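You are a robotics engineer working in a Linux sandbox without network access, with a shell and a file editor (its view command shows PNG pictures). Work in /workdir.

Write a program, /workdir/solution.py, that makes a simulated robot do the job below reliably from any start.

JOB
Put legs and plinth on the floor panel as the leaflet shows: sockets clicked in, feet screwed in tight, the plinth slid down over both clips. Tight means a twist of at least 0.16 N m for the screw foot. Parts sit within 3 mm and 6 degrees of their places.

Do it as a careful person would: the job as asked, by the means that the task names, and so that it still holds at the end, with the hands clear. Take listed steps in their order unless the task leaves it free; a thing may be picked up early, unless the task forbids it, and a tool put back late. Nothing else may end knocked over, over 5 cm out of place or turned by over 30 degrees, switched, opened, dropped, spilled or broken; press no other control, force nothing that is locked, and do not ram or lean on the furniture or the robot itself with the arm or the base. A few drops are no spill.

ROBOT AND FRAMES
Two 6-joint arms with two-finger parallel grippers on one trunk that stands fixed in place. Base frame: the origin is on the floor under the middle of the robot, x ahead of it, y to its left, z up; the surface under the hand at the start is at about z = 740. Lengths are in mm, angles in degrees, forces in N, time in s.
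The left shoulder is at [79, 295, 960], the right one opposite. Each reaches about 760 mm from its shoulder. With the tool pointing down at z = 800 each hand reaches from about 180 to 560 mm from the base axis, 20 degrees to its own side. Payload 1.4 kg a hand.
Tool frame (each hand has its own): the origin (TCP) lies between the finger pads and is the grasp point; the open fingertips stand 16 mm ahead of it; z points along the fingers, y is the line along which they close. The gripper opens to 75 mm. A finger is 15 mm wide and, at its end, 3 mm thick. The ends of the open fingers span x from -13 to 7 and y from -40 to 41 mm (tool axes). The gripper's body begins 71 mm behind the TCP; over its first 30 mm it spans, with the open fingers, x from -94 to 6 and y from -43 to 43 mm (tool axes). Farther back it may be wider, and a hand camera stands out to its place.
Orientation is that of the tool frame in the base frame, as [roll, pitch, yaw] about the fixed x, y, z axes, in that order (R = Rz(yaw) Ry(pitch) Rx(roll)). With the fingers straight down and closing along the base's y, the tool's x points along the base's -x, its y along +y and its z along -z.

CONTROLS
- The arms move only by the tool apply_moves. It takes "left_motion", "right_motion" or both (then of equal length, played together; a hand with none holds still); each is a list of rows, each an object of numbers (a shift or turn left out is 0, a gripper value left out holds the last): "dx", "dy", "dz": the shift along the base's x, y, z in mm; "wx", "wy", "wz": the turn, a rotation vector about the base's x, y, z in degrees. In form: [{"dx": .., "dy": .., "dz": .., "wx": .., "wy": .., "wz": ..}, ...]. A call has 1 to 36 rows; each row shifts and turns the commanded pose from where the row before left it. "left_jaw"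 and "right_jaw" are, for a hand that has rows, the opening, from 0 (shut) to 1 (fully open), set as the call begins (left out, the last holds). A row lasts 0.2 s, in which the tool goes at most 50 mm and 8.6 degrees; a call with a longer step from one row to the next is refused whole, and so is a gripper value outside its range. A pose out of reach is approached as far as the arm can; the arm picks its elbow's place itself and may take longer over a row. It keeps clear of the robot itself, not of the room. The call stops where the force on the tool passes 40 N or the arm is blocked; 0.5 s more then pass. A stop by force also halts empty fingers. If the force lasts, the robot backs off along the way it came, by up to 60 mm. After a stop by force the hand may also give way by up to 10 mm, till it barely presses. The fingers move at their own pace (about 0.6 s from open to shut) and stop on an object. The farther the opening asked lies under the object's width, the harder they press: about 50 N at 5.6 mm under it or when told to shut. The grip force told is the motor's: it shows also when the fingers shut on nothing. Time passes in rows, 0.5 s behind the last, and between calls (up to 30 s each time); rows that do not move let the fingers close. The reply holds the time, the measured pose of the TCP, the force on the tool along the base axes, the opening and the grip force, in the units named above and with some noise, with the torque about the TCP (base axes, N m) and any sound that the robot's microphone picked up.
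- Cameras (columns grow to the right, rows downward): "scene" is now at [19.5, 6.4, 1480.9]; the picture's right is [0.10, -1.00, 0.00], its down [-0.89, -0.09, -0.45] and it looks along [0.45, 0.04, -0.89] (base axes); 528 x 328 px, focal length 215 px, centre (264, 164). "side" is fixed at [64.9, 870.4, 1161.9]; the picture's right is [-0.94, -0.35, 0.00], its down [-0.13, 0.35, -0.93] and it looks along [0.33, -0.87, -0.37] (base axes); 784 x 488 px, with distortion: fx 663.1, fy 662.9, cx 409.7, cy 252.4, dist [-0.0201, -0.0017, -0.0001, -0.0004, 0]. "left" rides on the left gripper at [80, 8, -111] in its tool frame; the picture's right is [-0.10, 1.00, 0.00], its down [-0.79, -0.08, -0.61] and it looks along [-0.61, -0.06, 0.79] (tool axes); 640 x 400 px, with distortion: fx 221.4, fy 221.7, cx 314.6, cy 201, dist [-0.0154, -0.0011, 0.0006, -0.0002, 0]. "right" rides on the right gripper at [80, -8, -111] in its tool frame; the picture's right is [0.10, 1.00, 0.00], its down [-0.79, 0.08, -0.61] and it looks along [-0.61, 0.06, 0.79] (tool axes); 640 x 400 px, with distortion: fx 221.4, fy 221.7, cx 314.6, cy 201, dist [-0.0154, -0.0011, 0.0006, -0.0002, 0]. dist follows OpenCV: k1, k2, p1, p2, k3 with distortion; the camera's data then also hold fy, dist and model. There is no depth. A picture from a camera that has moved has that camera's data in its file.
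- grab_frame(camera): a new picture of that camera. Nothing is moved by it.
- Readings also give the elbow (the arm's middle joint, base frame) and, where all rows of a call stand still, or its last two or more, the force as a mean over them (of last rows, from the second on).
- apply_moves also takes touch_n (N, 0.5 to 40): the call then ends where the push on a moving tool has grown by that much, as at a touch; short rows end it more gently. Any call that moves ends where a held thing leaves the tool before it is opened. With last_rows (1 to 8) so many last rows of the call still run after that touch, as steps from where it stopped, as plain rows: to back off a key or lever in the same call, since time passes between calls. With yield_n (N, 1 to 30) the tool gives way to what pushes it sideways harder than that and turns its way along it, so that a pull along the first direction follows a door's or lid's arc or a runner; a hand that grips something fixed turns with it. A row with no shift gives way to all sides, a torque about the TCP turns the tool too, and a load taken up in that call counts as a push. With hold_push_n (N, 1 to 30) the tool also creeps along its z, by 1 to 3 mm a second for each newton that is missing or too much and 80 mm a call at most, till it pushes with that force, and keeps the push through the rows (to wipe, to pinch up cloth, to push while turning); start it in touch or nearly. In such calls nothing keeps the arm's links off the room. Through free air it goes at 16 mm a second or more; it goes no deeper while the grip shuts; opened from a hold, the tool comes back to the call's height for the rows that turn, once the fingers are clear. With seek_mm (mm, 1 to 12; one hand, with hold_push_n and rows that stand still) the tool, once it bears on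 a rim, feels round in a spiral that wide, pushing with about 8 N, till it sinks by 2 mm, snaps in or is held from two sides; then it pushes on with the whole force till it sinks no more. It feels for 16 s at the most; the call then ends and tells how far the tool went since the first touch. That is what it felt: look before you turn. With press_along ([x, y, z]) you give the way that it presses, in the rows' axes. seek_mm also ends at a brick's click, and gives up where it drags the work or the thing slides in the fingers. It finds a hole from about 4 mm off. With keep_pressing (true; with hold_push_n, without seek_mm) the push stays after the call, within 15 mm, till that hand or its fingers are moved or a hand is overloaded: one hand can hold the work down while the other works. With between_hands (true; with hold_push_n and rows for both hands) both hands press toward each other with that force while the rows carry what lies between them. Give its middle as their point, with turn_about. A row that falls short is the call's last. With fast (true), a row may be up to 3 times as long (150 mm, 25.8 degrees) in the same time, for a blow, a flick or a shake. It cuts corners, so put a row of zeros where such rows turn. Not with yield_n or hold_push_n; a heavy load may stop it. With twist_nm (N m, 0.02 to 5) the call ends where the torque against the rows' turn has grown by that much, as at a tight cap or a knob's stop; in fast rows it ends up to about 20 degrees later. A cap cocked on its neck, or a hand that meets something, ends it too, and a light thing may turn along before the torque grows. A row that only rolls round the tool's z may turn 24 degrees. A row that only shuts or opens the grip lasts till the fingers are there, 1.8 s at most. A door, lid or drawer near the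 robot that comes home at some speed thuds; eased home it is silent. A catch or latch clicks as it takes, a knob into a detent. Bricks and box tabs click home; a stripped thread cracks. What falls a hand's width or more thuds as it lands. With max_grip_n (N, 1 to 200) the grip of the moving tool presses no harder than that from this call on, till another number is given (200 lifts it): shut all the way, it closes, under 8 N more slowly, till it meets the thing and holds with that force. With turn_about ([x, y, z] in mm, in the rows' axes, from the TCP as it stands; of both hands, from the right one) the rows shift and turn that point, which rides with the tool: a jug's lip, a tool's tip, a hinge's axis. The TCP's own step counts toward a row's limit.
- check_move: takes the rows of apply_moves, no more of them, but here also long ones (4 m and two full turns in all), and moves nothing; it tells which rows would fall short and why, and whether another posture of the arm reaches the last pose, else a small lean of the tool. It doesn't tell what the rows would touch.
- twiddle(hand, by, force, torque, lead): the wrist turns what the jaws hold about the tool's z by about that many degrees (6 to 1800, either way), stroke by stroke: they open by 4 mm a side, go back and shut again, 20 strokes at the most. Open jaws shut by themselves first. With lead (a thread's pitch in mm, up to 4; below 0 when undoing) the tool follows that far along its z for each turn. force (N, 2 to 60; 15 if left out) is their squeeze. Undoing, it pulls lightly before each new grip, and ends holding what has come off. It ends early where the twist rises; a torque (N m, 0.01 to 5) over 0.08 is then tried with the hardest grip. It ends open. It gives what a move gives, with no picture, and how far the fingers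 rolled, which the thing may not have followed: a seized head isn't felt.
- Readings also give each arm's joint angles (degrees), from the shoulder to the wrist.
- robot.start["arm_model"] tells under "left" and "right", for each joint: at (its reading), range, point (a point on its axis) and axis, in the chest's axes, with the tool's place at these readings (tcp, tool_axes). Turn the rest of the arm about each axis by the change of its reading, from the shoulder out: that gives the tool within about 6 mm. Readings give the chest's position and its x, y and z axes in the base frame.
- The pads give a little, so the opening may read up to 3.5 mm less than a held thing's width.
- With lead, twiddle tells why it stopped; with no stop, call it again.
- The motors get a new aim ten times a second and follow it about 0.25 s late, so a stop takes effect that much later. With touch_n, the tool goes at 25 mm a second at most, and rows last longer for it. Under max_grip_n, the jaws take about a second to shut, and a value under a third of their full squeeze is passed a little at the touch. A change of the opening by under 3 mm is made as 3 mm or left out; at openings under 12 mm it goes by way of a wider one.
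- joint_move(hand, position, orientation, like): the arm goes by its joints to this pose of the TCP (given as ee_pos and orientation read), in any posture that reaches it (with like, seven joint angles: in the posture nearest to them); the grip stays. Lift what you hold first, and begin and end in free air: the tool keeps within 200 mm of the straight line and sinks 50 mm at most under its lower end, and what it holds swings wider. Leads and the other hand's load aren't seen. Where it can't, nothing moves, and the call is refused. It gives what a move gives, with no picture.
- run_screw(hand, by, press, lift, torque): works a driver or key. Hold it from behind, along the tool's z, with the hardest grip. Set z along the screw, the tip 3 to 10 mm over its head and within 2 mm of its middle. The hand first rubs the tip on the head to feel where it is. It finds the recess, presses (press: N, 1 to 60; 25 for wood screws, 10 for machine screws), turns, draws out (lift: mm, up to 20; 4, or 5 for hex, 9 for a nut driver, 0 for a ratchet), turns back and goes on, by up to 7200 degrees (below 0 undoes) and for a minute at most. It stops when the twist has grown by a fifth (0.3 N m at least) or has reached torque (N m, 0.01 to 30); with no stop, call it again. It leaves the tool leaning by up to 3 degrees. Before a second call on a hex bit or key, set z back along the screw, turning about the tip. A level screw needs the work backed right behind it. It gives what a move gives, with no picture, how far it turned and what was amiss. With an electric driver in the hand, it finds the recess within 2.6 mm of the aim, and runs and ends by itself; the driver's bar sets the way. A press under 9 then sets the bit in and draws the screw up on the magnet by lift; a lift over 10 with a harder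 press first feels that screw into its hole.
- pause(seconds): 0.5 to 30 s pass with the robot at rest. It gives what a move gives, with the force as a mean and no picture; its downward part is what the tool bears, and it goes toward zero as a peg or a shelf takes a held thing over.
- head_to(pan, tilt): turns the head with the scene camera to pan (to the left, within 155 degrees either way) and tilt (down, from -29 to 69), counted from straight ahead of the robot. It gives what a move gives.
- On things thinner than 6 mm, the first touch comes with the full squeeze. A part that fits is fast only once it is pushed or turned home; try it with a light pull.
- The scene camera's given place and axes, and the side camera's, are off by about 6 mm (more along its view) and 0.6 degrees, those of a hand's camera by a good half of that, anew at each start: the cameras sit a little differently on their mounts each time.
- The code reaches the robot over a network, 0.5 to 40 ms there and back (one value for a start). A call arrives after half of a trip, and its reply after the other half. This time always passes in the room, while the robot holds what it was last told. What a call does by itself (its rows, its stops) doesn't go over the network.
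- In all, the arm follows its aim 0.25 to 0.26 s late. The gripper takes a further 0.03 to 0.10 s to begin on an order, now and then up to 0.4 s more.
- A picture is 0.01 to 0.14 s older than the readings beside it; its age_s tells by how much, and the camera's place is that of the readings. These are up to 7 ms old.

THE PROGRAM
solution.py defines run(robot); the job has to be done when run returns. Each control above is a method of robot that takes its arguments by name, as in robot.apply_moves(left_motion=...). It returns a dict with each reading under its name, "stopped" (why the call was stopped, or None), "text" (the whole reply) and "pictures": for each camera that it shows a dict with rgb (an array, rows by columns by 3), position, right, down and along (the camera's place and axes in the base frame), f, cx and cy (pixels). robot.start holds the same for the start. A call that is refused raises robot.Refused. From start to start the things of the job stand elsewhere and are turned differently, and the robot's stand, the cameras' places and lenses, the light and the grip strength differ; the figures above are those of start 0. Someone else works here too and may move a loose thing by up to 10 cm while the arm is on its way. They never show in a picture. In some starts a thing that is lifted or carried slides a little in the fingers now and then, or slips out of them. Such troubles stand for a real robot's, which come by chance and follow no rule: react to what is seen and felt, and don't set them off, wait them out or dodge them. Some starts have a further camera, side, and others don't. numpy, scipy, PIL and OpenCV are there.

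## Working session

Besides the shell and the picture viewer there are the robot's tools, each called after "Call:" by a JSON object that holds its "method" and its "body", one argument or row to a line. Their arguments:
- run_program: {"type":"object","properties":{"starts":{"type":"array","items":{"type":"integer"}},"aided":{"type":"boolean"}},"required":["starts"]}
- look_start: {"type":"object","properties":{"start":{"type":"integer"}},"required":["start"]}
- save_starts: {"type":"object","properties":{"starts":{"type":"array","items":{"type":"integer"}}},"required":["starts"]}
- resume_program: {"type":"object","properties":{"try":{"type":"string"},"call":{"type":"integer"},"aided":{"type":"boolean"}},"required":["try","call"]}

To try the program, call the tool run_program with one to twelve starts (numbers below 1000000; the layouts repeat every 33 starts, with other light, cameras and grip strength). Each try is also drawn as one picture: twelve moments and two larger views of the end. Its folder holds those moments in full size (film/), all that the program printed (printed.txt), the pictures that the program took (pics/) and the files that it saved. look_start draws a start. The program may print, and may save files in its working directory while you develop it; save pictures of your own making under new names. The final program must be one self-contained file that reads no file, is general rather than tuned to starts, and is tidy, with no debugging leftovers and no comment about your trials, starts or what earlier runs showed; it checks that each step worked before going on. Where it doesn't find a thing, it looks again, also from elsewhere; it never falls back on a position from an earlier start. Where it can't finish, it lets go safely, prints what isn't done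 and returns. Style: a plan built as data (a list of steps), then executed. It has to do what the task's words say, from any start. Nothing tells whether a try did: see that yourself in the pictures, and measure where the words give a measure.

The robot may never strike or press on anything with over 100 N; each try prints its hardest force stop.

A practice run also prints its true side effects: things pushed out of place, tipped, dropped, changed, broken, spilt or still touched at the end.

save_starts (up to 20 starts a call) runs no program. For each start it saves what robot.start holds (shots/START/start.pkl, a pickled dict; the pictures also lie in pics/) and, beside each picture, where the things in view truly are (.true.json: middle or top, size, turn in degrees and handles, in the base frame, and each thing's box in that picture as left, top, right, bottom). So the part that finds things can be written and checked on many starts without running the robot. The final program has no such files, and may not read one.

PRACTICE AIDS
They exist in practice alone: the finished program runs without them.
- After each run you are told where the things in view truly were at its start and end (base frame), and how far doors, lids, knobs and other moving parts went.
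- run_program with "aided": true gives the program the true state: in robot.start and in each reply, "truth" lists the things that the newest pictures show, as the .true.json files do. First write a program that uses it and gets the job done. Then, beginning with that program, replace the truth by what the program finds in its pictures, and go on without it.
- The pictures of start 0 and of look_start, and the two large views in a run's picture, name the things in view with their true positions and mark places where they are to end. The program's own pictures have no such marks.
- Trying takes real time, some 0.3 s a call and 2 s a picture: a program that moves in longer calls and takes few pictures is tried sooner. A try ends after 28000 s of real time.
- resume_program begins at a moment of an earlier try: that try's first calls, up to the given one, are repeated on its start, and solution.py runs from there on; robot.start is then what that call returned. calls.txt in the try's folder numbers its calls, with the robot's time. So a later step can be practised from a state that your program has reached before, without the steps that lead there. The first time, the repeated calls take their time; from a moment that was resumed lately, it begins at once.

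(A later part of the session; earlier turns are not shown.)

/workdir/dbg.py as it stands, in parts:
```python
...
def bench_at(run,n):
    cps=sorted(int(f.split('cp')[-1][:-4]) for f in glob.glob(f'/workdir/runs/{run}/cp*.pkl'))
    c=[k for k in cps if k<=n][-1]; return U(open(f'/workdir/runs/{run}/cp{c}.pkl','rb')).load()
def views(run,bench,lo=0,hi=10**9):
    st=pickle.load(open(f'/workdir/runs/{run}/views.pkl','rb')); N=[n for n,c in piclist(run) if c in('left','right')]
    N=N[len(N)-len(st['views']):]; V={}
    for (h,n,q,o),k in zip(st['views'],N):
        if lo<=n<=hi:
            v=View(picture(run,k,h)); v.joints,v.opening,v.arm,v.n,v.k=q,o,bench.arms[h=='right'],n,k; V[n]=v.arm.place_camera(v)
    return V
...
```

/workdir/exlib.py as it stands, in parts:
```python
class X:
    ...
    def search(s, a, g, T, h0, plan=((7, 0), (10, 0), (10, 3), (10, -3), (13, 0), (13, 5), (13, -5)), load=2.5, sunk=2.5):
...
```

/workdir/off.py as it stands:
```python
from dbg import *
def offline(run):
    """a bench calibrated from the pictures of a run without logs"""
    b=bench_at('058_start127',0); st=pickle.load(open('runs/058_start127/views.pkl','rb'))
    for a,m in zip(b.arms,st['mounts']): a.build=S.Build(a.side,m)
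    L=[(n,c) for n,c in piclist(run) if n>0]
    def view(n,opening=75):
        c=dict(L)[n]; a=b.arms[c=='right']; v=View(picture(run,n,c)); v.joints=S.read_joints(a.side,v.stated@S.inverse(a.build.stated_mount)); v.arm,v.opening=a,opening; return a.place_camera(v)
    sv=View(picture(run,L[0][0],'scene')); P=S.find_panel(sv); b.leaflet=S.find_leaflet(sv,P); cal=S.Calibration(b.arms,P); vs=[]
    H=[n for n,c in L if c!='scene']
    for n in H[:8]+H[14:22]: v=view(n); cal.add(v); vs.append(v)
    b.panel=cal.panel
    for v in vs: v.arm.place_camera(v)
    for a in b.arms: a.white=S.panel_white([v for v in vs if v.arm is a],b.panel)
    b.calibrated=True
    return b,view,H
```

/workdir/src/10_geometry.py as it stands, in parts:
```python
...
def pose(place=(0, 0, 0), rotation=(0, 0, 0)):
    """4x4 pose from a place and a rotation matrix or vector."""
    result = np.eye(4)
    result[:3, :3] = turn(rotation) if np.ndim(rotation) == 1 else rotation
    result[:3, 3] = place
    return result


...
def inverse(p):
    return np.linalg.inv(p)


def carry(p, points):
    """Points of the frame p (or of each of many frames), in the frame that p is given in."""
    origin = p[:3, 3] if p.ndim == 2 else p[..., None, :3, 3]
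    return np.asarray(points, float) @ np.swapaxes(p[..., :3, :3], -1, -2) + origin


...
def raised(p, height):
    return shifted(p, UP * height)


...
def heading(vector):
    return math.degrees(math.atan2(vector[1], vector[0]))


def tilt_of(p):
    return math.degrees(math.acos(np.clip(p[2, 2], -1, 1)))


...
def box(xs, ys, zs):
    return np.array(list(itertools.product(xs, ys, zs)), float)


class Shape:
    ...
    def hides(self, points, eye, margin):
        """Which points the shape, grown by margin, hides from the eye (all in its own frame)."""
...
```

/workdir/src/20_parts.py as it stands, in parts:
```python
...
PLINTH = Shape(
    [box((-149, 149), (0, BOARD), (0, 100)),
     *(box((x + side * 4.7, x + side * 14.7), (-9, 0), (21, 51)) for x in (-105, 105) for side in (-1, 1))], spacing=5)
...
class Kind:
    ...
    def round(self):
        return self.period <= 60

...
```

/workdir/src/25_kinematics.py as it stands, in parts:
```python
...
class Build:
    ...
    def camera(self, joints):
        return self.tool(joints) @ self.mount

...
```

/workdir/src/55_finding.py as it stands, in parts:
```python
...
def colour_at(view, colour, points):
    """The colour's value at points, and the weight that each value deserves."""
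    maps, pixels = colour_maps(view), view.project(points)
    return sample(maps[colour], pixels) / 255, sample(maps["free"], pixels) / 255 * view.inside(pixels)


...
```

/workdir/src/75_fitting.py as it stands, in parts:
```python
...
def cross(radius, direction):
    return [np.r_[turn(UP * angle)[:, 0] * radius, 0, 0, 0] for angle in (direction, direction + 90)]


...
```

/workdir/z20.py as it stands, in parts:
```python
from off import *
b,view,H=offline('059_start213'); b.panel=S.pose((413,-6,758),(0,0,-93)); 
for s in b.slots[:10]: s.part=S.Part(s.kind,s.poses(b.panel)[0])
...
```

View /tmp/a.png

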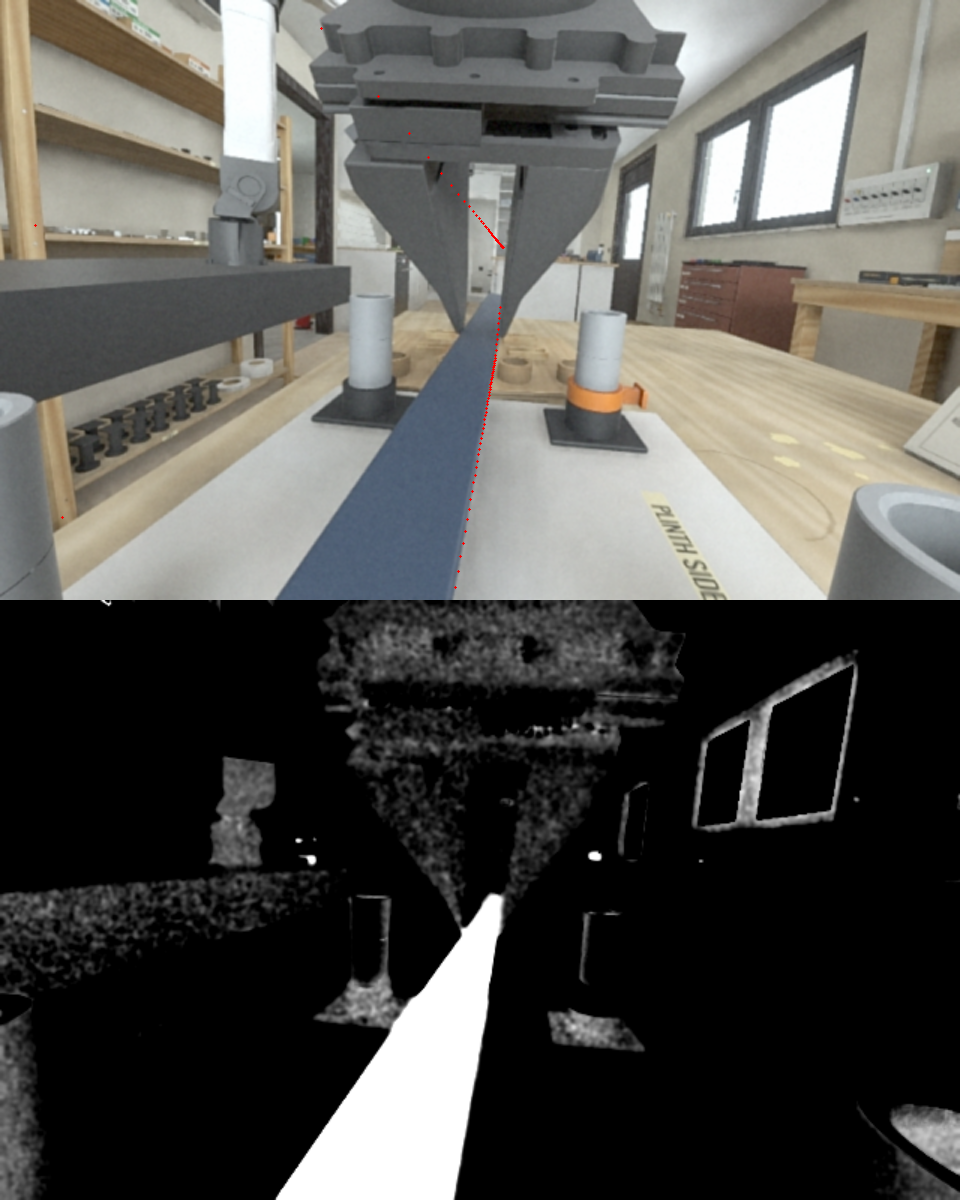

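```bash
cd /workdir; cat src/10_geometry.py | sed -n 1,150p; cat src/40_arm.py
```

```text
# ---------------------------------------------------------------- geometry

UP = np.array([0.0, 0.0, 1.0])


def turn(vector):
    """Rotation matrix of a rotation vector in degrees."""
    return cv2.Rodrigues(np.radians(np.array(vector, float)))[0]


def turn_of(matrix):
    """Rotation vector, in degrees, of a rotation matrix or a pose."""
    return np.degrees(Rotation.from_matrix(matrix[:3, :3]).as_rotvec())


def pose(place=(0, 0, 0), rotation=(0, 0, 0)):
    """4x4 pose from a place and a rotation matrix or vector."""
    result = np.eye(4)
    result[:3, :3] = turn(rotation) if np.ndim(rotation) == 1 else rotation
    result[:3, 3] = place
    return result


def yawed(degrees):
    return pose(rotation=(0, 0, degrees))


def inverse(p):
    return np.linalg.inv(p)


def carry(p, points):
    """Points of the frame p (or of each of many frames), in the frame that p is given in."""
    origin = p[:3, 3] if p.ndim == 2 else p[..., None, :3, 3]
    return np.asarray(points, float) @ np.swapaxes(p[..., :3, :3], -1, -2) + origin


def nudged(p, step):
    """p shifted by step[:3] and turned about its origin by step[3:], in world axes (also for many steps)."""
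    step = np.asarray(step, float)
    result = np.broadcast_to(p, (*step.shape[:-1], 4, 4)).copy()
    result[..., :3, :3] = Rotation.from_rotvec(step[..., 3:], True).as_matrix() @ p[..., :3, :3]
    result[..., :3, 3] += step[..., :3]
    return result


def shifted(p, shift):
    result = p.copy()
    result[..., :3, 3] += shift
    return result


def raised(p, height):
    return shifted(p, UP * height)


def step_to(a, b):
    """The step with which nudged() takes a to b."""
    return np.r_[b[:3, 3] - a[:3, 3], turn_of(b[:3, :3] @ a[:3, :3].T)]


def unit(vectors):
    return vectors / (np.linalg.norm(vectors, axis=-1, keepdims=True) + 1e-12)


def heading(vector):
    return math.degrees(math.atan2(vector[1], vector[0]))


def tilt_of(p):
    return math.degrees(math.acos(np.clip(p[2, 2], -1, 1)))


def wrapped(angle, period=360):
    return (angle + period / 2) % period - period / 2


def ring(radius, z, sides=40, phase=0.0):
    angles = np.radians(phase) + np.arange(sides) * 2 * np.pi / sides
    return np.c_[radius * np.cos(angles), radius * np.sin(angles), np.full(sides, z)]


def prism(radius, low, high, sides=40, phase=0.0):
    return np.r_[ring(radius, low, sides, phase), ring(radius, high, sides, phase)]


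def box(xs, ys, zs):
    return np.array(list(itertools.product(xs, ys, zs)), float)


class Shape:
    """A union of convex solids, with the rims of its holes and points along all its edges."""

    def __init__(self, solids, rims=(), spacing=2.5):
        self.solids, self.rims, self.planes, lines = solids, rims, [], []
        for vertices in solids:
            hull = ConvexHull(vertices)
            self.planes.append(np.unique(hull.equations.round(6), axis=0))
            for face, others in enumerate(hull.neighbors):
                for corner, other in enumerate(others):
                    first, second = hull.equations[[face, other], :3]
                    if face < other and first @ second < 0.9999:
                        ends = vertices[np.delete(hull.simplices[face], corner)]
                        lines.append((*ends, first, second, first @ second > 0.95))
        for loop, normal in rims:
            lines += [(a, b, normal, normal, False) for a, b in zip(loop, np.roll(loop, 1, 0))]
        rows = []
        for a, b, first, second, smooth in lines:
            length = np.linalg.norm(b - a)
            count = math.ceil(length / spacing)
            rows += [np.r_[a + (b - a) * (k + 0.5) / count, (b - a) / length, first, second,
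                           smooth, length / count] for k in range(count)]
        rows = np.array(rows)
        self.points, self.tangents, self.first, self.second = np.split(rows[:, :12], 4, axis=1)
        self.smooth, self.lengths = rows[:, 12] > 0, rows[:, 13]
        self.corners = np.concatenate(solids)
        self.radius = np.linalg.norm(self.corners, axis=1).max()

    def hides(self, points, eye, margin):
        """Which points the shape, grown by margin, hides from the eye (all in its own frame)."""
        hidden = np.zeros(len(points), bool)
        for planes in self.planes:
            near = points @ planes[:, :3].T + planes[:, 3] - margin
            slope = near - (planes[:, :3] @ eye + planes[:, 3] - margin) + 1e-9
            crossing = near / slope
            enter = np.where(slope > 0, crossing, 0).max(1)
            leave = np.where(slope < 0, crossing, 1).min(1)
            hidden |= np.maximum(enter, 0) < np.minimum(leave, 1)
        return hidden

    def distance(self, points):
        """Roughly how far the points (in its own frame) lie outside of the shape."""
        return np.min([(points @ p[:, :3].T + p[:, 3]).max(-1) for p in self.planes], axis=0)

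    def edges_from(self, eye):
        """Indices of the edge points that can be seen from the eye."""
        sight = eye - self.points
        first, second = (sight * self.first).sum(1) > 0, (sight * self.second).sum(1) > 0
        chosen = np.flatnonzero(np.where(self.smooth, first ^ second, first | second))
        return chosen[~self.hides(self.points[chosen], eye, -0.15)]


def surface_points(vertices, spacing):
    """Points on the faces of a convex solid, about that far apart."""
    hull, points = ConvexHull(vertices), []
    for a, b, c in vertices[hull.simplices]:
        count = math.ceil(2 * max(np.linalg.norm([b - a, c - a, c - b], axis=1)) / spacing)
        points += [a + (i * (b - a) + j * (c - a)) / count for i in range(count + 1) for j in range(count + 1 - i)]
    points = np.r_[vertices[hull.vertices], points]
    return points[np.unique((points / spacing).round(), axis=0, return_index=True)[1]]
# ---------------------------------------------------------------- moving an arm

FULL_OPENING = 75.0
MOST_SAG = 14  # a tool that is farther off its goal is held back by something
ROW_KEYS = ("dx", "dy", "dz", "wx", "wy", "wz")


class Setback(Exception):
    """Something didn't go as planned; another look and another go may mend it."""


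class Flaw(Setback):
    """A part is seen to sit wrongly; all else is as it was."""


class Stopped(Setback):
    """The robot ended a move early."""


def rows_needed(a, b, mm, degrees):
    step = step_to(a, b)
    return max(1, math.ceil(np.linalg.norm(step[:3]) / mm), math.ceil(np.linalg.norm(step[3:]) / degrees))


def between(a, b, count):
    """Poses on the straight way from a (left out) to b."""
    return nudged(a, np.outer(np.arange(1, count + 1) / count, step_to(a, b)))


def eased(start, path):
    """The path with a gentle start and end, and a moment at rest."""
    path = np.r_[[start], path]
    count = len(path) - 1
    times = [0.3, *np.arange(0.9, count - 0.9), count - 0.55, count - 0.15, count, count]
    return np.array([np.interp(times, range(count + 1), column) for column in path.T]).T


class Arm:
    """One arm. joints is where it has got to, aim where it was last told to go."""

    def __init__(self, robot, name, side):
        self.robot, self.name, self.side, self.sounds = robot, name, side, []
        self.note(robot.start)
        stated_camera = View(robot.start["pictures"][name]).stated
        self.build = Build(side, inverse(read_pose(side, self.joints)) @ stated_camera)
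        self.aim, self.astray = self.joints, False  # astray: since a stop, the aim is only roughly known
        self.white = None  # the panel's colour in its camera

    def note(self, reply):
        def value(key):
            return np.array(reply[f"{self.name}_{key}"], float)

        axes = Rotation.from_euler("xyz", value("orientation"), True).as_matrix()
        self.joints = read_joints(self.side, pose(value("ee_pos"), axes))
        self.opening, self.force, self.torque = float(value("opening")), value("force"), value("torque")
        self.sounds += [reply["heard"]] if reply.get("heard") else []
        self.reply = reply

    @property
    def tool(self):
        return self.build.tool(self.joints)

    @property
    def aimed(self):
        return self.build.tool(self.aim)

    def distance_to(self, tool):
        return np.linalg.norm(tool[:3, 3] - self.tool[:3, 3])

    def play(self, path, opening=None, **options):
        """Send the aim through a list of joint readings, one to a row."""
        if joint_room(np.array(path)).min() < -12:
            raise Setback(f"the {self.name} arm can't reach that far")
        if opening is not None:
            options[f"{self.name}_jaw"] = float(np.clip(opening / FULL_OPENING, 0, 1))
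        for first in range(0, len(path), 36):
            piece = within_limits(np.array(path[first:first + 36]))
            poses = read_pose(self.side, np.r_[[self.aim], piece])
            rows = []
            for a, b in zip(poses, poses[1:]):
                count = rows_needed(a, b, *np.multiply((48, 8.3), 3 if options.get("fast") else 1))
                rows += [dict(zip(ROW_KEYS, (step_to(a, b) / count).round(4).tolist()))] * count
            for start in range(0, len(rows), 36):
                self.note(self.robot.apply_moves(**{f"{self.name}_motion": rows[start:start + 36]}, **options))
                if self.reply["stopped"] or "out of reach" in self.reply["text"]:
                    lead = self.build.strain(self.joints, self.tool[:3, 3], -self.force, -self.torque)
                    self.aim, self.astray = self.joints + lead * (np.linalg.norm(self.force) > 5), True
                    raise Stopped(f"the {self.name} arm was stopped: {self.reply['stopped'] or 'out of reach'}")
            self.aim = piece[-1]

    def renew_aim(self):
        """In free air, give the robot the aim as a pose, not as a step."""
        tool = read_pose(self.side, self.aim)
        angles = Rotation.from_matrix(tool[:3, :3]).as_euler("xyz", True)
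        with contextlib.suppress(self.robot.Refused):
            self.note(self.robot.joint_move(hand=self.name, position=tool[:3, 3].tolist(), orientation=angles.tolist(),
                                            like=np.insert(self.aim, 2, 0).tolist()))
            self.astray = bool(self.reply["stopped"])

    def straight(self, goal, mm=25, degrees=6):
        """The path on which the aim goes straight to a tool pose."""
        return self.build.joints(between(self.aimed, goal, rows_needed(self.aimed, goal, mm, degrees)))

    def line(self, goal, mm=25, degrees=6, **options):
        self.play(eased(self.aim, self.straight(goal, mm, degrees)), **options)

    def settle(self, goal, tolerance=1.0, tries=3):
        """In free air, take out what sag and friction have left between the tool and its goal."""
        for _ in range(tries):
            if not tolerance < np.linalg.norm(step_to(self.tool, goal) * (1, 1, 0.5, 1, 1, 1)) < MOST_SAG:
                break
            self.play([self.aim + self.build.joints(goal) - self.joints])

    def relax(self):
        """Take all push off the tool."""
        self.play(np.linspace(self.aim, self.joints, 2 + int(np.abs(self.aim - self.joints).max() / 2.5))[1:])
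        self.play([self.joints])

    def set_fingers(self, opening, **options):
        self.play([self.aim], opening, **options)

    def look(self):
        view = View(self.robot.grab_frame(camera=self.name)["pictures"][self.name])
        view.joints = read_joints(self.side, view.stated @ inverse(self.build.stated_mount))
        view.arm, view.opening = self, self.opening
        self.joints = view.joints
        return self.place_camera(view)

    def place_camera(self, view):
        view.camera = self.build.camera(view.joints)
        view.tool = self.build.tool(view.joints)
        view.covers = [(hand_shape(round(view.opening)), view.tool)]
        return view
```

```bash
cd /workdir; cat src/45_room.py; grep -n -A1 "take.*o1[4-7]" runs/05[3-8]*/log.txt | grep lift_off | cut -c1-150
```

```text
# ---------------------------------------------------------------- keeping clear

FAR = 40.0
BASE_PLATE = Shape([box((-200, 160), (-445, 445), (600, 882))], spacing=500)
ROBOT_BODY = Shape([*BASE_PLATE.solids, *(prism(62, 882, 985, 12) + (60, y, 0) for y in (-300, 300))], spacing=500)
LEAFLET = Shape([np.r_[box((-12, 200), (-227, 227), (0,)), box((153, 200), (-227, 227), (270,))]], spacing=500)
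TRAY_CLUTTER_Z = 766.0


@functools.cache
def hand_points(opening):
    """Points on the fingertips, and on the rest of the hand."""
    tips = np.concatenate(both_fingers(surface_points(FINGER_TIP, 7), opening))
    finger = np.r_[surface_points(FINGER, 14), surface_points(FINGER_BACK, 16)]
    rest = [*both_fingers(finger[finger[:, 2] < -12], opening),
            surface_points(PALM, 26), surface_points(CAMERA_STALK, 22)]
    return tips, np.concatenate(rest)


def gaps(points, obstacles):
    """For each cloud of points (n x m x 3), how near it comes to the obstacles."""
    flat = points.reshape(-1, 3)
    least = np.full(len(flat), FAR * 2)
    for shape, place in obstacles:
        corners = carry(place, shape.corners)
        near = np.arange(len(flat))
        for axis in (2, 0, 1):
            values = flat[near, axis]
            near = near[(values > corners[:, axis].min() - FAR * 2) & (values < corners[:, axis].max() + FAR * 2)]
        for first in range(0, len(near), 5000):
            some = near[first:first + 5000]
            least[some] = np.minimum(least[some], shape.distance(carry(inverse(place), flat[some])))
    return least.reshape(points.shape[:-1]).min(-1)


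def clearance(arm, joints, opening, obstacles):
    """How far the fingertips, and how far hand and forearm, keep from table and obstacles."""
    tools, places = arm.build.links(joints)
    _, elbow, knuckle, wrist = places.swapaxes(0, 1)
    tips, rest = (carry(tools, points) for points in hand_points(round(opening)))
    links = np.stack([wrist, wrist + 45 * tools[:, :3, 2], knuckle, (2 * knuckle + elbow) / 3], 1)
    tip_gap = np.minimum(gaps(tips, obstacles), tips[..., 2].min(1) - TABLE_Z + 2)
    over_tray = rest[..., 2].min(1) - TRAY_Z
    rest_gap = np.minimum(gaps(rest, obstacles), np.maximum(over_tray - 8.5, over_tray / 3))
    link_gap = np.minimum(gaps(links, obstacles), links[..., 2].min(1) - TRAY_CLUTTER_Z) - 42
    return np.minimum(tip_gap, FAR), np.minimum(np.minimum(rest_gap, link_gap), FAR - 5)


def lifted(arm, joints, level):
    """Joints that bring the tool up to a level: straight up while it reaches, then by the shoulder."""
    tool = arm.build.tool(joints)
    rise = max(0.0, level - tool[2, 3])
    for share in (1, 0.75, 0.5, 0.25, 0):
        result = arm.build.joints(raised(tool, rise * share))
        if joint_room(result) > 2:
            break
    lever = np.hypot(tool[0, 3] - 80, tool[1, 3] - 300 * arm.side)
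    return result - np.degrees(rise * (1 - share) / lever) * np.eye(6)[1]


def joint_path(arm, stops, mm=36, degrees=7):
    """Rows from one set of joint readings to the next, in none of which the tool goes farther than that."""
    path = []
    for a, b in zip(stops, stops[1:]):
        poses = arm.build.tool(np.linspace(a, b, 7))
        steps = np.array([step_to(p, q) for p, q in zip(poses, poses[1:])])
        count = 6 * (np.linalg.norm(steps.reshape(-1, 2, 3), axis=2) / (mm, degrees)).max()
        path += list(np.linspace(a, b, math.ceil(count) + 1)[1:])
    return np.array(path or [stops[-1]])


def route(arm, goal, obstacles, opening, load=None, margin=18):
    """A path of joint readings to the goal, as low as it can go clear of everything."""
    options = []
    for level in (0, 830, 860, 890, 920, 950, 980, 1020):
        stops = [arm.aim, lifted(arm, arm.aim, level), lifted(arm, goal, level), goal]
        path = np.r_[[arm.aim], joint_path(arm, stops, 14, 4)]
        room = np.minimum(*clearance(arm, path, opening, obstacles))
        if load is not None:
            points = carry(arm.build.tool(path), load)
            room = np.minimum(room, np.minimum(gaps(points, obstacles), points[..., 2].min(1) - TRAY_CLUTTER_Z))
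        places = arm.build.tool(path)[:, :3, 3]
        aside = np.linalg.norm(places[:, None, :2] - places[[0, -1], :2], axis=2)
        wanted = np.minimum(margin, (room[[0, -1]] - 2 + 0.3 * aside).min(1))
        options.append(((room - wanted).min(), level, stops))
        if options[-1][0] >= 0:
            break
    return eased(arm.aim, joint_path(arm, max(options)[2]))


def follow(arm, path, opening=None):
    """Go along a route through free air. Held up on the way, the arm backs off along it."""
    try:
        arm.play(path, opening)
    except Stopped:
        reached = np.abs(path - arm.joints).max(1).argmin()
        if arm.reply["stopped"] or "would meet" in arm.reply["text"] or arm.distance_to(arm.build.tool(path[-1])) > 30:
            if reached and "left the tool" not in arm.reply["text"]:
                arm.play(path[max(reached - 3, 0):reached][::-1])
            raise
        arm.aim = path[-1]  # it has only cut a corner at the end of its reach


def travel(arm, goal, obstacles, opening=FULL_OPENING):
    """Take an empty hand to the goal's joint readings."""
    follow(arm, route(arm, goal, obstacles, max(opening, arm.opening)), opening)
    if arm.astray:
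        arm.renew_aim()


def body_of(arm, elbow_room=110):
    """An arm as obstacles to the other."""
    tools, places = arm.build.links(arm.joints)
    centres = [*places[0], carry(tools[0], (-44, 0, -120))]
    balls = [np.r_[prism(radius, -radius / 2, radius / 2, 8), prism(radius / 2, -radius, radius, 4)] + centre
             for radius, centre in zip((60, elbow_room, 45, 45, 45), centres)]
    limbs = [np.r_[a, b] for a, b in itertools.pairwise(balls)]
    return [(hand_shape(round(arm.opening)), tools[0]), (Shape([CAMERA_STALK], spacing=500), tools[0]),
            (Shape(limbs, spacing=500), pose())]


def viewpoints(arm, marks, obstacles, count, facing=UP, pool=0.25, seed=0, screens=()):
    """Postures from which the hand's camera sees marks on a face well. Of the best share, the most unlike."""
    x, y, _ = marks.mean(0)
    low, high = (max(235, x - 300), y - 300, 890, -80, -20, -35), (max(300, x + 40), y + 300, 1000, 80, 45, 35)
    draws = np.random.default_rng(seed).uniform(low, high, (4000, 6))
    joints = arm.build.joints(np.array([shifted(pointing(*d[3:]), d[:3]) for d in draws if d[1] * arm.side > -100]))
    joints = joints[(joint_room(joints) > 6) & (joints[:, 1] > -28)]  # folded up further, it is in its own way
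    joints = joints[np.minimum(*clearance(arm, joints, FULL_OPENING, obstacles)) >= 30]
    merits = []
    for tool in arm.build.tool(joints):
        camera = tool @ arm.build.mount
        local = carry(inverse(camera), marks)
        shown = (np.abs(local[:, :2]) < local[:, 2:] * (1.25, 0.8)).all(1)
        shown &= ~hand_shape(75).hides(carry(inverse(tool), marks), arm.build.mount[:3, 3], 3)
        for shape, place in screens:
            shown &= ~shape.hides(carry(inverse(place), marks), carry(inverse(place), camera[:3, 3]), 3)
        merits.append(shown @ ((camera[:3, 3] - marks) @ facing / np.linalg.norm(local, axis=1) ** 1.3))
    joints = joints[np.argsort(merits)[::-1][:max(10, int(len(joints) * pool))]]
    chosen = list(joints[:1])
    while 0 < len(chosen) < count:
        chosen.append(joints[np.linalg.norm(joints[:, None] - chosen, axis=2).min(1).argmax()])
    ordered = [arm.aim]
    while chosen:
        ordered.append(chosen.pop(int(np.linalg.norm(chosen - ordered[-1], axis=1).argmin())))
    return ordered[1:]
runs/053_start21/log.txt-68- lift_off #137 0.67/43[0 0 -2 0 0 0] TRUE d[-2. -3. -0.] y90 t1
runs/053_start21/log.txt-285- lift_off #491 0.82/50[-1 1 2 0 1 0] TRUE d[-0. -5.  1.] y-16 t1
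runs/053_start21/log.txt-319- lift_off #560 0.78/54[2 1 -3 1 0 0] TRUE d[-2. -2.  0.] y90 t0 (6s)
runs/053_start22/log.txt-355- lift_off #587 0.69/75[1 0 0 -1 -1 0] TRUE d[ 1. -4.  0.] y0 t1
runs/053_start22/log.txt-362- lift_off #609 0.69/77[-2 0 0 0 1 0] TRUE d[ 7. -3.  2.] y0 t1
runs/053_start25/log.txt-281- lift_off #507 0.74/80[0 1 1 0 0 0] TRUE d[ 0.  3. -0.] y1 t1
runs/053_start25/log.txt-311- lift_off #572 0.74/124[-1 -1 1 0 0 0] TRUE d[-4.  1.  1.] y90 t1
runs/053_start26/log.txt-220- lift_off #386 0.82/45[0 0 2 0 0 0] TRUE d[-3.  4. -0.] y0 t0
runs/053_start26/log.txt-318- lift_off #576 0.86/84[-3 1 -3 0 2 0] TRUE d[-3.  5. -1.] y88 t1
runs/053_start27/log.txt-301- lift_off #527 0.77/80[0 0 2 -1 0 0] TRUE d[ 0. -3.  2.] y0 t3
runs/053_start28/log.txt-219- lift_off #387 0.72/94[1 4 -1 2 0 0] TRUE d[ 7.  6. -1.] y165 t0
runs/053_start28/log.txt-262- lift_off #499 0.70/49[0 0 0 0 0 0] TRUE d[ 4. 13.  0.] y-180 t1
runs/053_start29/log.txt-279- lift_off #472 0.83/82[0 1 2 0 0 0] TRUE d[-4. -2.  1.] y0 t1
runs/054_start28/log.txt-16- lift_off #493 0.87/85[0 -3 -1 -2 0 0] TRUE d[5. 2. 0.] y-180 t4 (7s)
runs/054_start28/log.txt-70- lift_off #617 0.90/46[-1 -1 3 -1 0 -1] TRUE d[-1.  6.  6.] y90 t1
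runs/055_start22/log.txt-7- lift_off #587 0.70/75[-1 -1 6 0 1 0] TRUE d[ 1. -5.  4.] y0 t1
runs/057_start39/log.txt-390- lift_off #665 0.89/79[0 1 3 0 0 0] TRUE d[-6. -5.  2.] y0 t1
runs/057_start42/log.txt-304- lift_off #542 0.59/76[-2 -1 2 0 1 0] TRUE d[-2. -4. -1.] y0 t2
runs/057_start54/log.txt-34- lift_off #89 0.85/44[0 1 -2 1 0 0] TRUE d[-6.  8.  0.] y91 t1
runs/057_start54/log.txt-284- lift_off #494 0.95/46[0 0 1 0 0 0] TRUE d[-3.  4.  0.] y-15 t1
runs/057_start64/log.txt-218- lift_off #388 0.69/80[0 -1 0 -1 0 0] TRUE d[-4. -1. -4.] y0 t1
runs/057_start64/log.txt-225- lift_off #409 0.86/82[-4 0 -3 0 3 0] TRUE d[-8.  1. -1.] y93 t3
runs/057_start65/log.txt-229- lift_off #407 0.70/76[0 0 4 -1 0 0] TRUE d[ 7. -1.  0.] y2 t2
runs/057_start76/log.txt-314- lift_off #550 0.85/52[0 1 0 0 0 0] TRUE d[ 2. -3. -2.] y0 t1
runs/057_start77/log.txt-262- lift_off #471 0.83/79[0 1 -3 -1 0 0] TRUE d[ 8.  0. -1.] y178 t0 (7s)
runs/057_start77/log.txt-269- lift_off #493 0.78/16[0 2 0 0 0 0] TRUE d[ 2. -0.  2.] y88 t2 (7s)
runs/058_start102/log.txt-320- lift_off #527 0.77/48[-2 -1 3 0 0 0] 
runs/058_start105/log.txt-374- lift_off #657 0.83/47[0 0 1 0 0 0] 
runs/058_start110/log.txt-378- lift_off #652 0.76/86[0 2 -1 0 0 0]  (7s)
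runs/058_start112/log.txt-325- lift_off #574 0.93/47[0 0 0 0 0 0] 
runs/058_start112/log.txt-332- lift_off #598 0.79/49[0 0 -1 0 0 0]  (6s)
runs/058_start115/log.txt-113- lift_off #196 0.81/49[1 1 -2 1 0 0] 
runs/058_start115/log.txt-323- lift_off #534 0.81/38[0 -1 2 0 0 0] 
runs/058_start115/log.txt-350- lift_off #593 0.00/0[0 -3 0 -1 2 0] 
runs/058_start119/log.txt-328- lift_off #578 0.77/82[-2 0 -1 0 1 0] 
runs/058_start127/log.txt-211- lift_off #379 0.76/57[0 1 2 0 1 0] 
runs/058_start127/log.txt-218- lift_off #399 0.82/53[-1 -1 1 0 1 0] 
```

```bash
cd /workdir; cat > z21.py <<'E'
from off import *
import re,subprocess
SIGHT=600*S.box(np.linspace(-0.7,0.7,71),np.linspace(-0.87,0.87,36),(1,))
def cover(place,view):
    points=S.carry(view.camera,SIGHT); blue,free=S.colour_at(view,'blue',points); back=S.inverse(place)
    inside=S.PLINTH.hides(S.carry(back,points),S.carry(back,view.camera[:3,3]),0)
    return (free*blue)@inside/(free@np.maximum(blue*(blue>0.8),inside)+1)
def nominal(v,x):
    t=v.tool; ax=np.cross(t[:3,1],S.UP); P=S.pose(t[:3,3],(0,0,S.heading(ax)))@S.pose((-x,-8,-80)); return P
def report(name,v):
    print(name,'pitch',round(180-S.tilt_of(v.tool)),[round(max(cover(S.raised(nominal(v,x),-s),v) for x in (-60,-30,0,30,60)),2).item() for s in range(-5,46,5)],flush=True)
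out=subprocess.run('grep -A1 "take.*o1[4-7]" runs/05[3-8]*/log.txt | grep lift_off',shell=True,capture_output=True,text=True).stdout
for l in out.splitlines():
    run=l.split('/')[1]; n=int(re.search(r'#(\d+)',l)[1])
    try:
        b=bench_at(run,n); V=views(run,b,n,n); report(f'{run} {n}',V[n])
    except Exception as e: print(run,n,repr(e))
b,view,H=offline('059_start213'); report('213',view(546,16))
E
python3 z21.py
```

```text
053_start21 137 pitch 10 [0.92, 0.97, 0.96, 0.93, 0.88, 0.84, 0.81, 0.75, 0.73, 0.7, 0.66]
053_start21 491 pitch 20 [0.86, 0.82, 0.77, 0.73, 0.68, 0.65, 0.62, 0.59, 0.55, 0.52, 0.51]
053_start21 560 pitch 31 [0.67, 0.79, 0.91, 0.83, 0.75, 0.68, 0.63, 0.59, 0.55, 0.52, 0.49]
053_start22 587 pitch 24 [0.87, 0.8, 0.72, 0.66, 0.59, 0.54, 0.5, 0.46, 0.42, 0.39, 0.37]
053_start22 609 pitch 29 [0.81, 0.93, 0.87, 0.76, 0.7, 0.63, 0.58, 0.53, 0.49, 0.46, 0.42]
053_start25 507 pitch 30 [0.94, 0.8, 0.69, 0.62, 0.55, 0.5, 0.45, 0.41, 0.38, 0.35, 0.33]
053_start25 572 pitch 24 [0.86, 0.78, 0.71, 0.64, 0.59, 0.55, 0.51, 0.48, 0.45, 0.43, 0.4]
053_start26 386 pitch 35 [0.88, 0.89, 0.76, 0.67, 0.59, 0.52, 0.48, 0.44, 0.41, 0.37, 0.35]
053_start26 576 pitch 25 [0.72, 0.77, 0.85, 0.84, 0.75, 0.69, 0.64, 0.59, 0.55, 0.52, 0.48]
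053_start27 527 pitch 35 [0.84, 0.76, 0.64, 0.53, 0.44, 0.37, 0.32, 0.28, 0.24, 0.21, 0.18]
053_start28 387 pitch 25 [0.8, 0.83, 0.74, 0.67, 0.61, 0.56, 0.52, 0.48, 0.44, 0.41, 0.39]
053_start28 499 pitch 44 [0.63, 0.6, 0.5, 0.4, 0.31, 0.22, 0.18, 0.16, 0.15, 0.15, 0.15]
053_start29 472 pitch 35 [0.85, 0.83, 0.68, 0.57, 0.48, 0.42, 0.36, 0.33, 0.29, 0.27, 0.25]
054_start28 493 pitch 35 [0.75, 0.84, 0.83, 0.7, 0.58, 0.5, 0.44, 0.37, 0.34, 0.3, 0.26]
054_start28 617 pitch 45 [0.51, 0.55, 0.5, 0.45, 0.38, 0.31, 0.26, 0.23, 0.22, 0.21, 0.2]
055_start22 587 pitch 25 [0.9, 0.84, 0.73, 0.66, 0.6, 0.55, 0.5, 0.46, 0.43, 0.4, 0.38]
057_start39 665 pitch 35 [0.92, 0.88, 0.73, 0.62, 0.53, 0.47, 0.41, 0.38, 0.35, 0.32, 0.3]
057_start42 542 pitch 45 [0.93, 0.89, 0.78, 0.68, 0.57, 0.47, 0.38, 0.32, 0.27, 0.24, 0.2]
057_start54 89 pitch 14 [0.85, 0.9, 0.95, 0.91, 0.87, 0.83, 0.79, 0.75, 0.73, 0.68, 0.65]
057_start54 494 pitch 19 [0.81, 0.86, 0.84, 0.78, 0.74, 0.7, 0.65, 0.62, 0.58, 0.57, 0.54]
057_start64 388 pitch 14 [0.92, 0.85, 0.79, 0.73, 0.68, 0.64, 0.6, 0.57, 0.53, 0.5, 0.47]
057_start64 409 pitch 15 [0.73, 0.78, 0.78, 0.72, 0.67, 0.62, 0.58, 0.53, 0.49, 0.45, 0.43]
057_start65 407 pitch 31 [0.89, 0.78, 0.67, 0.59, 0.53, 0.47, 0.42, 0.38, 0.35, 0.32, 0.29]
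057_start76 550 pitch 9 [0.88, 0.86, 0.83, 0.8, 0.79, 0.76, 0.74, 0.71, 0.68, 0.64, 0.63]
057_start77 471 pitch 15 [0.77, 0.83, 0.88, 0.93, 0.91, 0.86, 0.82, 0.78, 0.75, 0.72, 0.67]
057_start77 493 pitch 45 [0.65, 0.72, 0.71, 0.68, 0.64, 0.59, 0.52, 0.44, 0.38, 0.33, 0.29]
058_start102 527 pitch 45 [0.86, 0.81, 0.72, 0.62, 0.52, 0.43, 0.34, 0.28, 0.23, 0.19, 0.17]
058_start105 657 pitch 35 [0.87, 0.89, 0.76, 0.67, 0.58, 0.54, 0.49, 0.46, 0.43, 0.4, 0.37]
058_start110 652 pitch 45 [0.82, 0.92, 0.86, 0.74, 0.63, 0.51, 0.42, 0.36, 0.31, 0.27, 0.23]
058_start112 574 pitch 14 [0.86, 0.93, 0.9, 0.88, 0.83, 0.79, 0.74, 0.7, 0.67, 0.65, 0.62]
058_start112 598 pitch 25 [0.76, 0.84, 0.93, 0.87, 0.8, 0.75, 0.71, 0.67, 0.63, 0.6, 0.57]
058_start115 196 pitch 19 [0.86, 0.91, 0.92, 0.87, 0.82, 0.78, 0.74, 0.72, 0.69, 0.65, 0.62]
058_start115 534 pitch 39 [0.9, 0.82, 0.67, 0.55, 0.45, 0.37, 0.33, 0.29, 0.27, 0.24, 0.22]
058_start115 593 pitch 44 [0.63, 0.67, 0.72, 0.68, 0.57, 0.47, 0.38, 0.32, 0.28, 0.24, 0.22]
058_start119 578 pitch 45 [0.27, 0.32, 0.21, 0.1, 0.03, 0.02, 0.02, 0.02, 0.02, 0.02, 0.02]
058_start127 379 pitch 14 [0.82, 0.77, 0.74, 0.7, 0.66, 0.63, 0.61, 0.6, 0.57, 0.55, 0.52]
058_start127 399 pitch 46 [0.28, 0.31, 0.25, 0.16, 0.09, 0.07, 0.07, 0.08, 0.08, 0.08, 0.09]
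213 pitch 45 [0.47, 0.48, 0.49, 0.51, 0.53, 0.59, 0.68, 0.82, 0.75, 0.63, 0.54]
```

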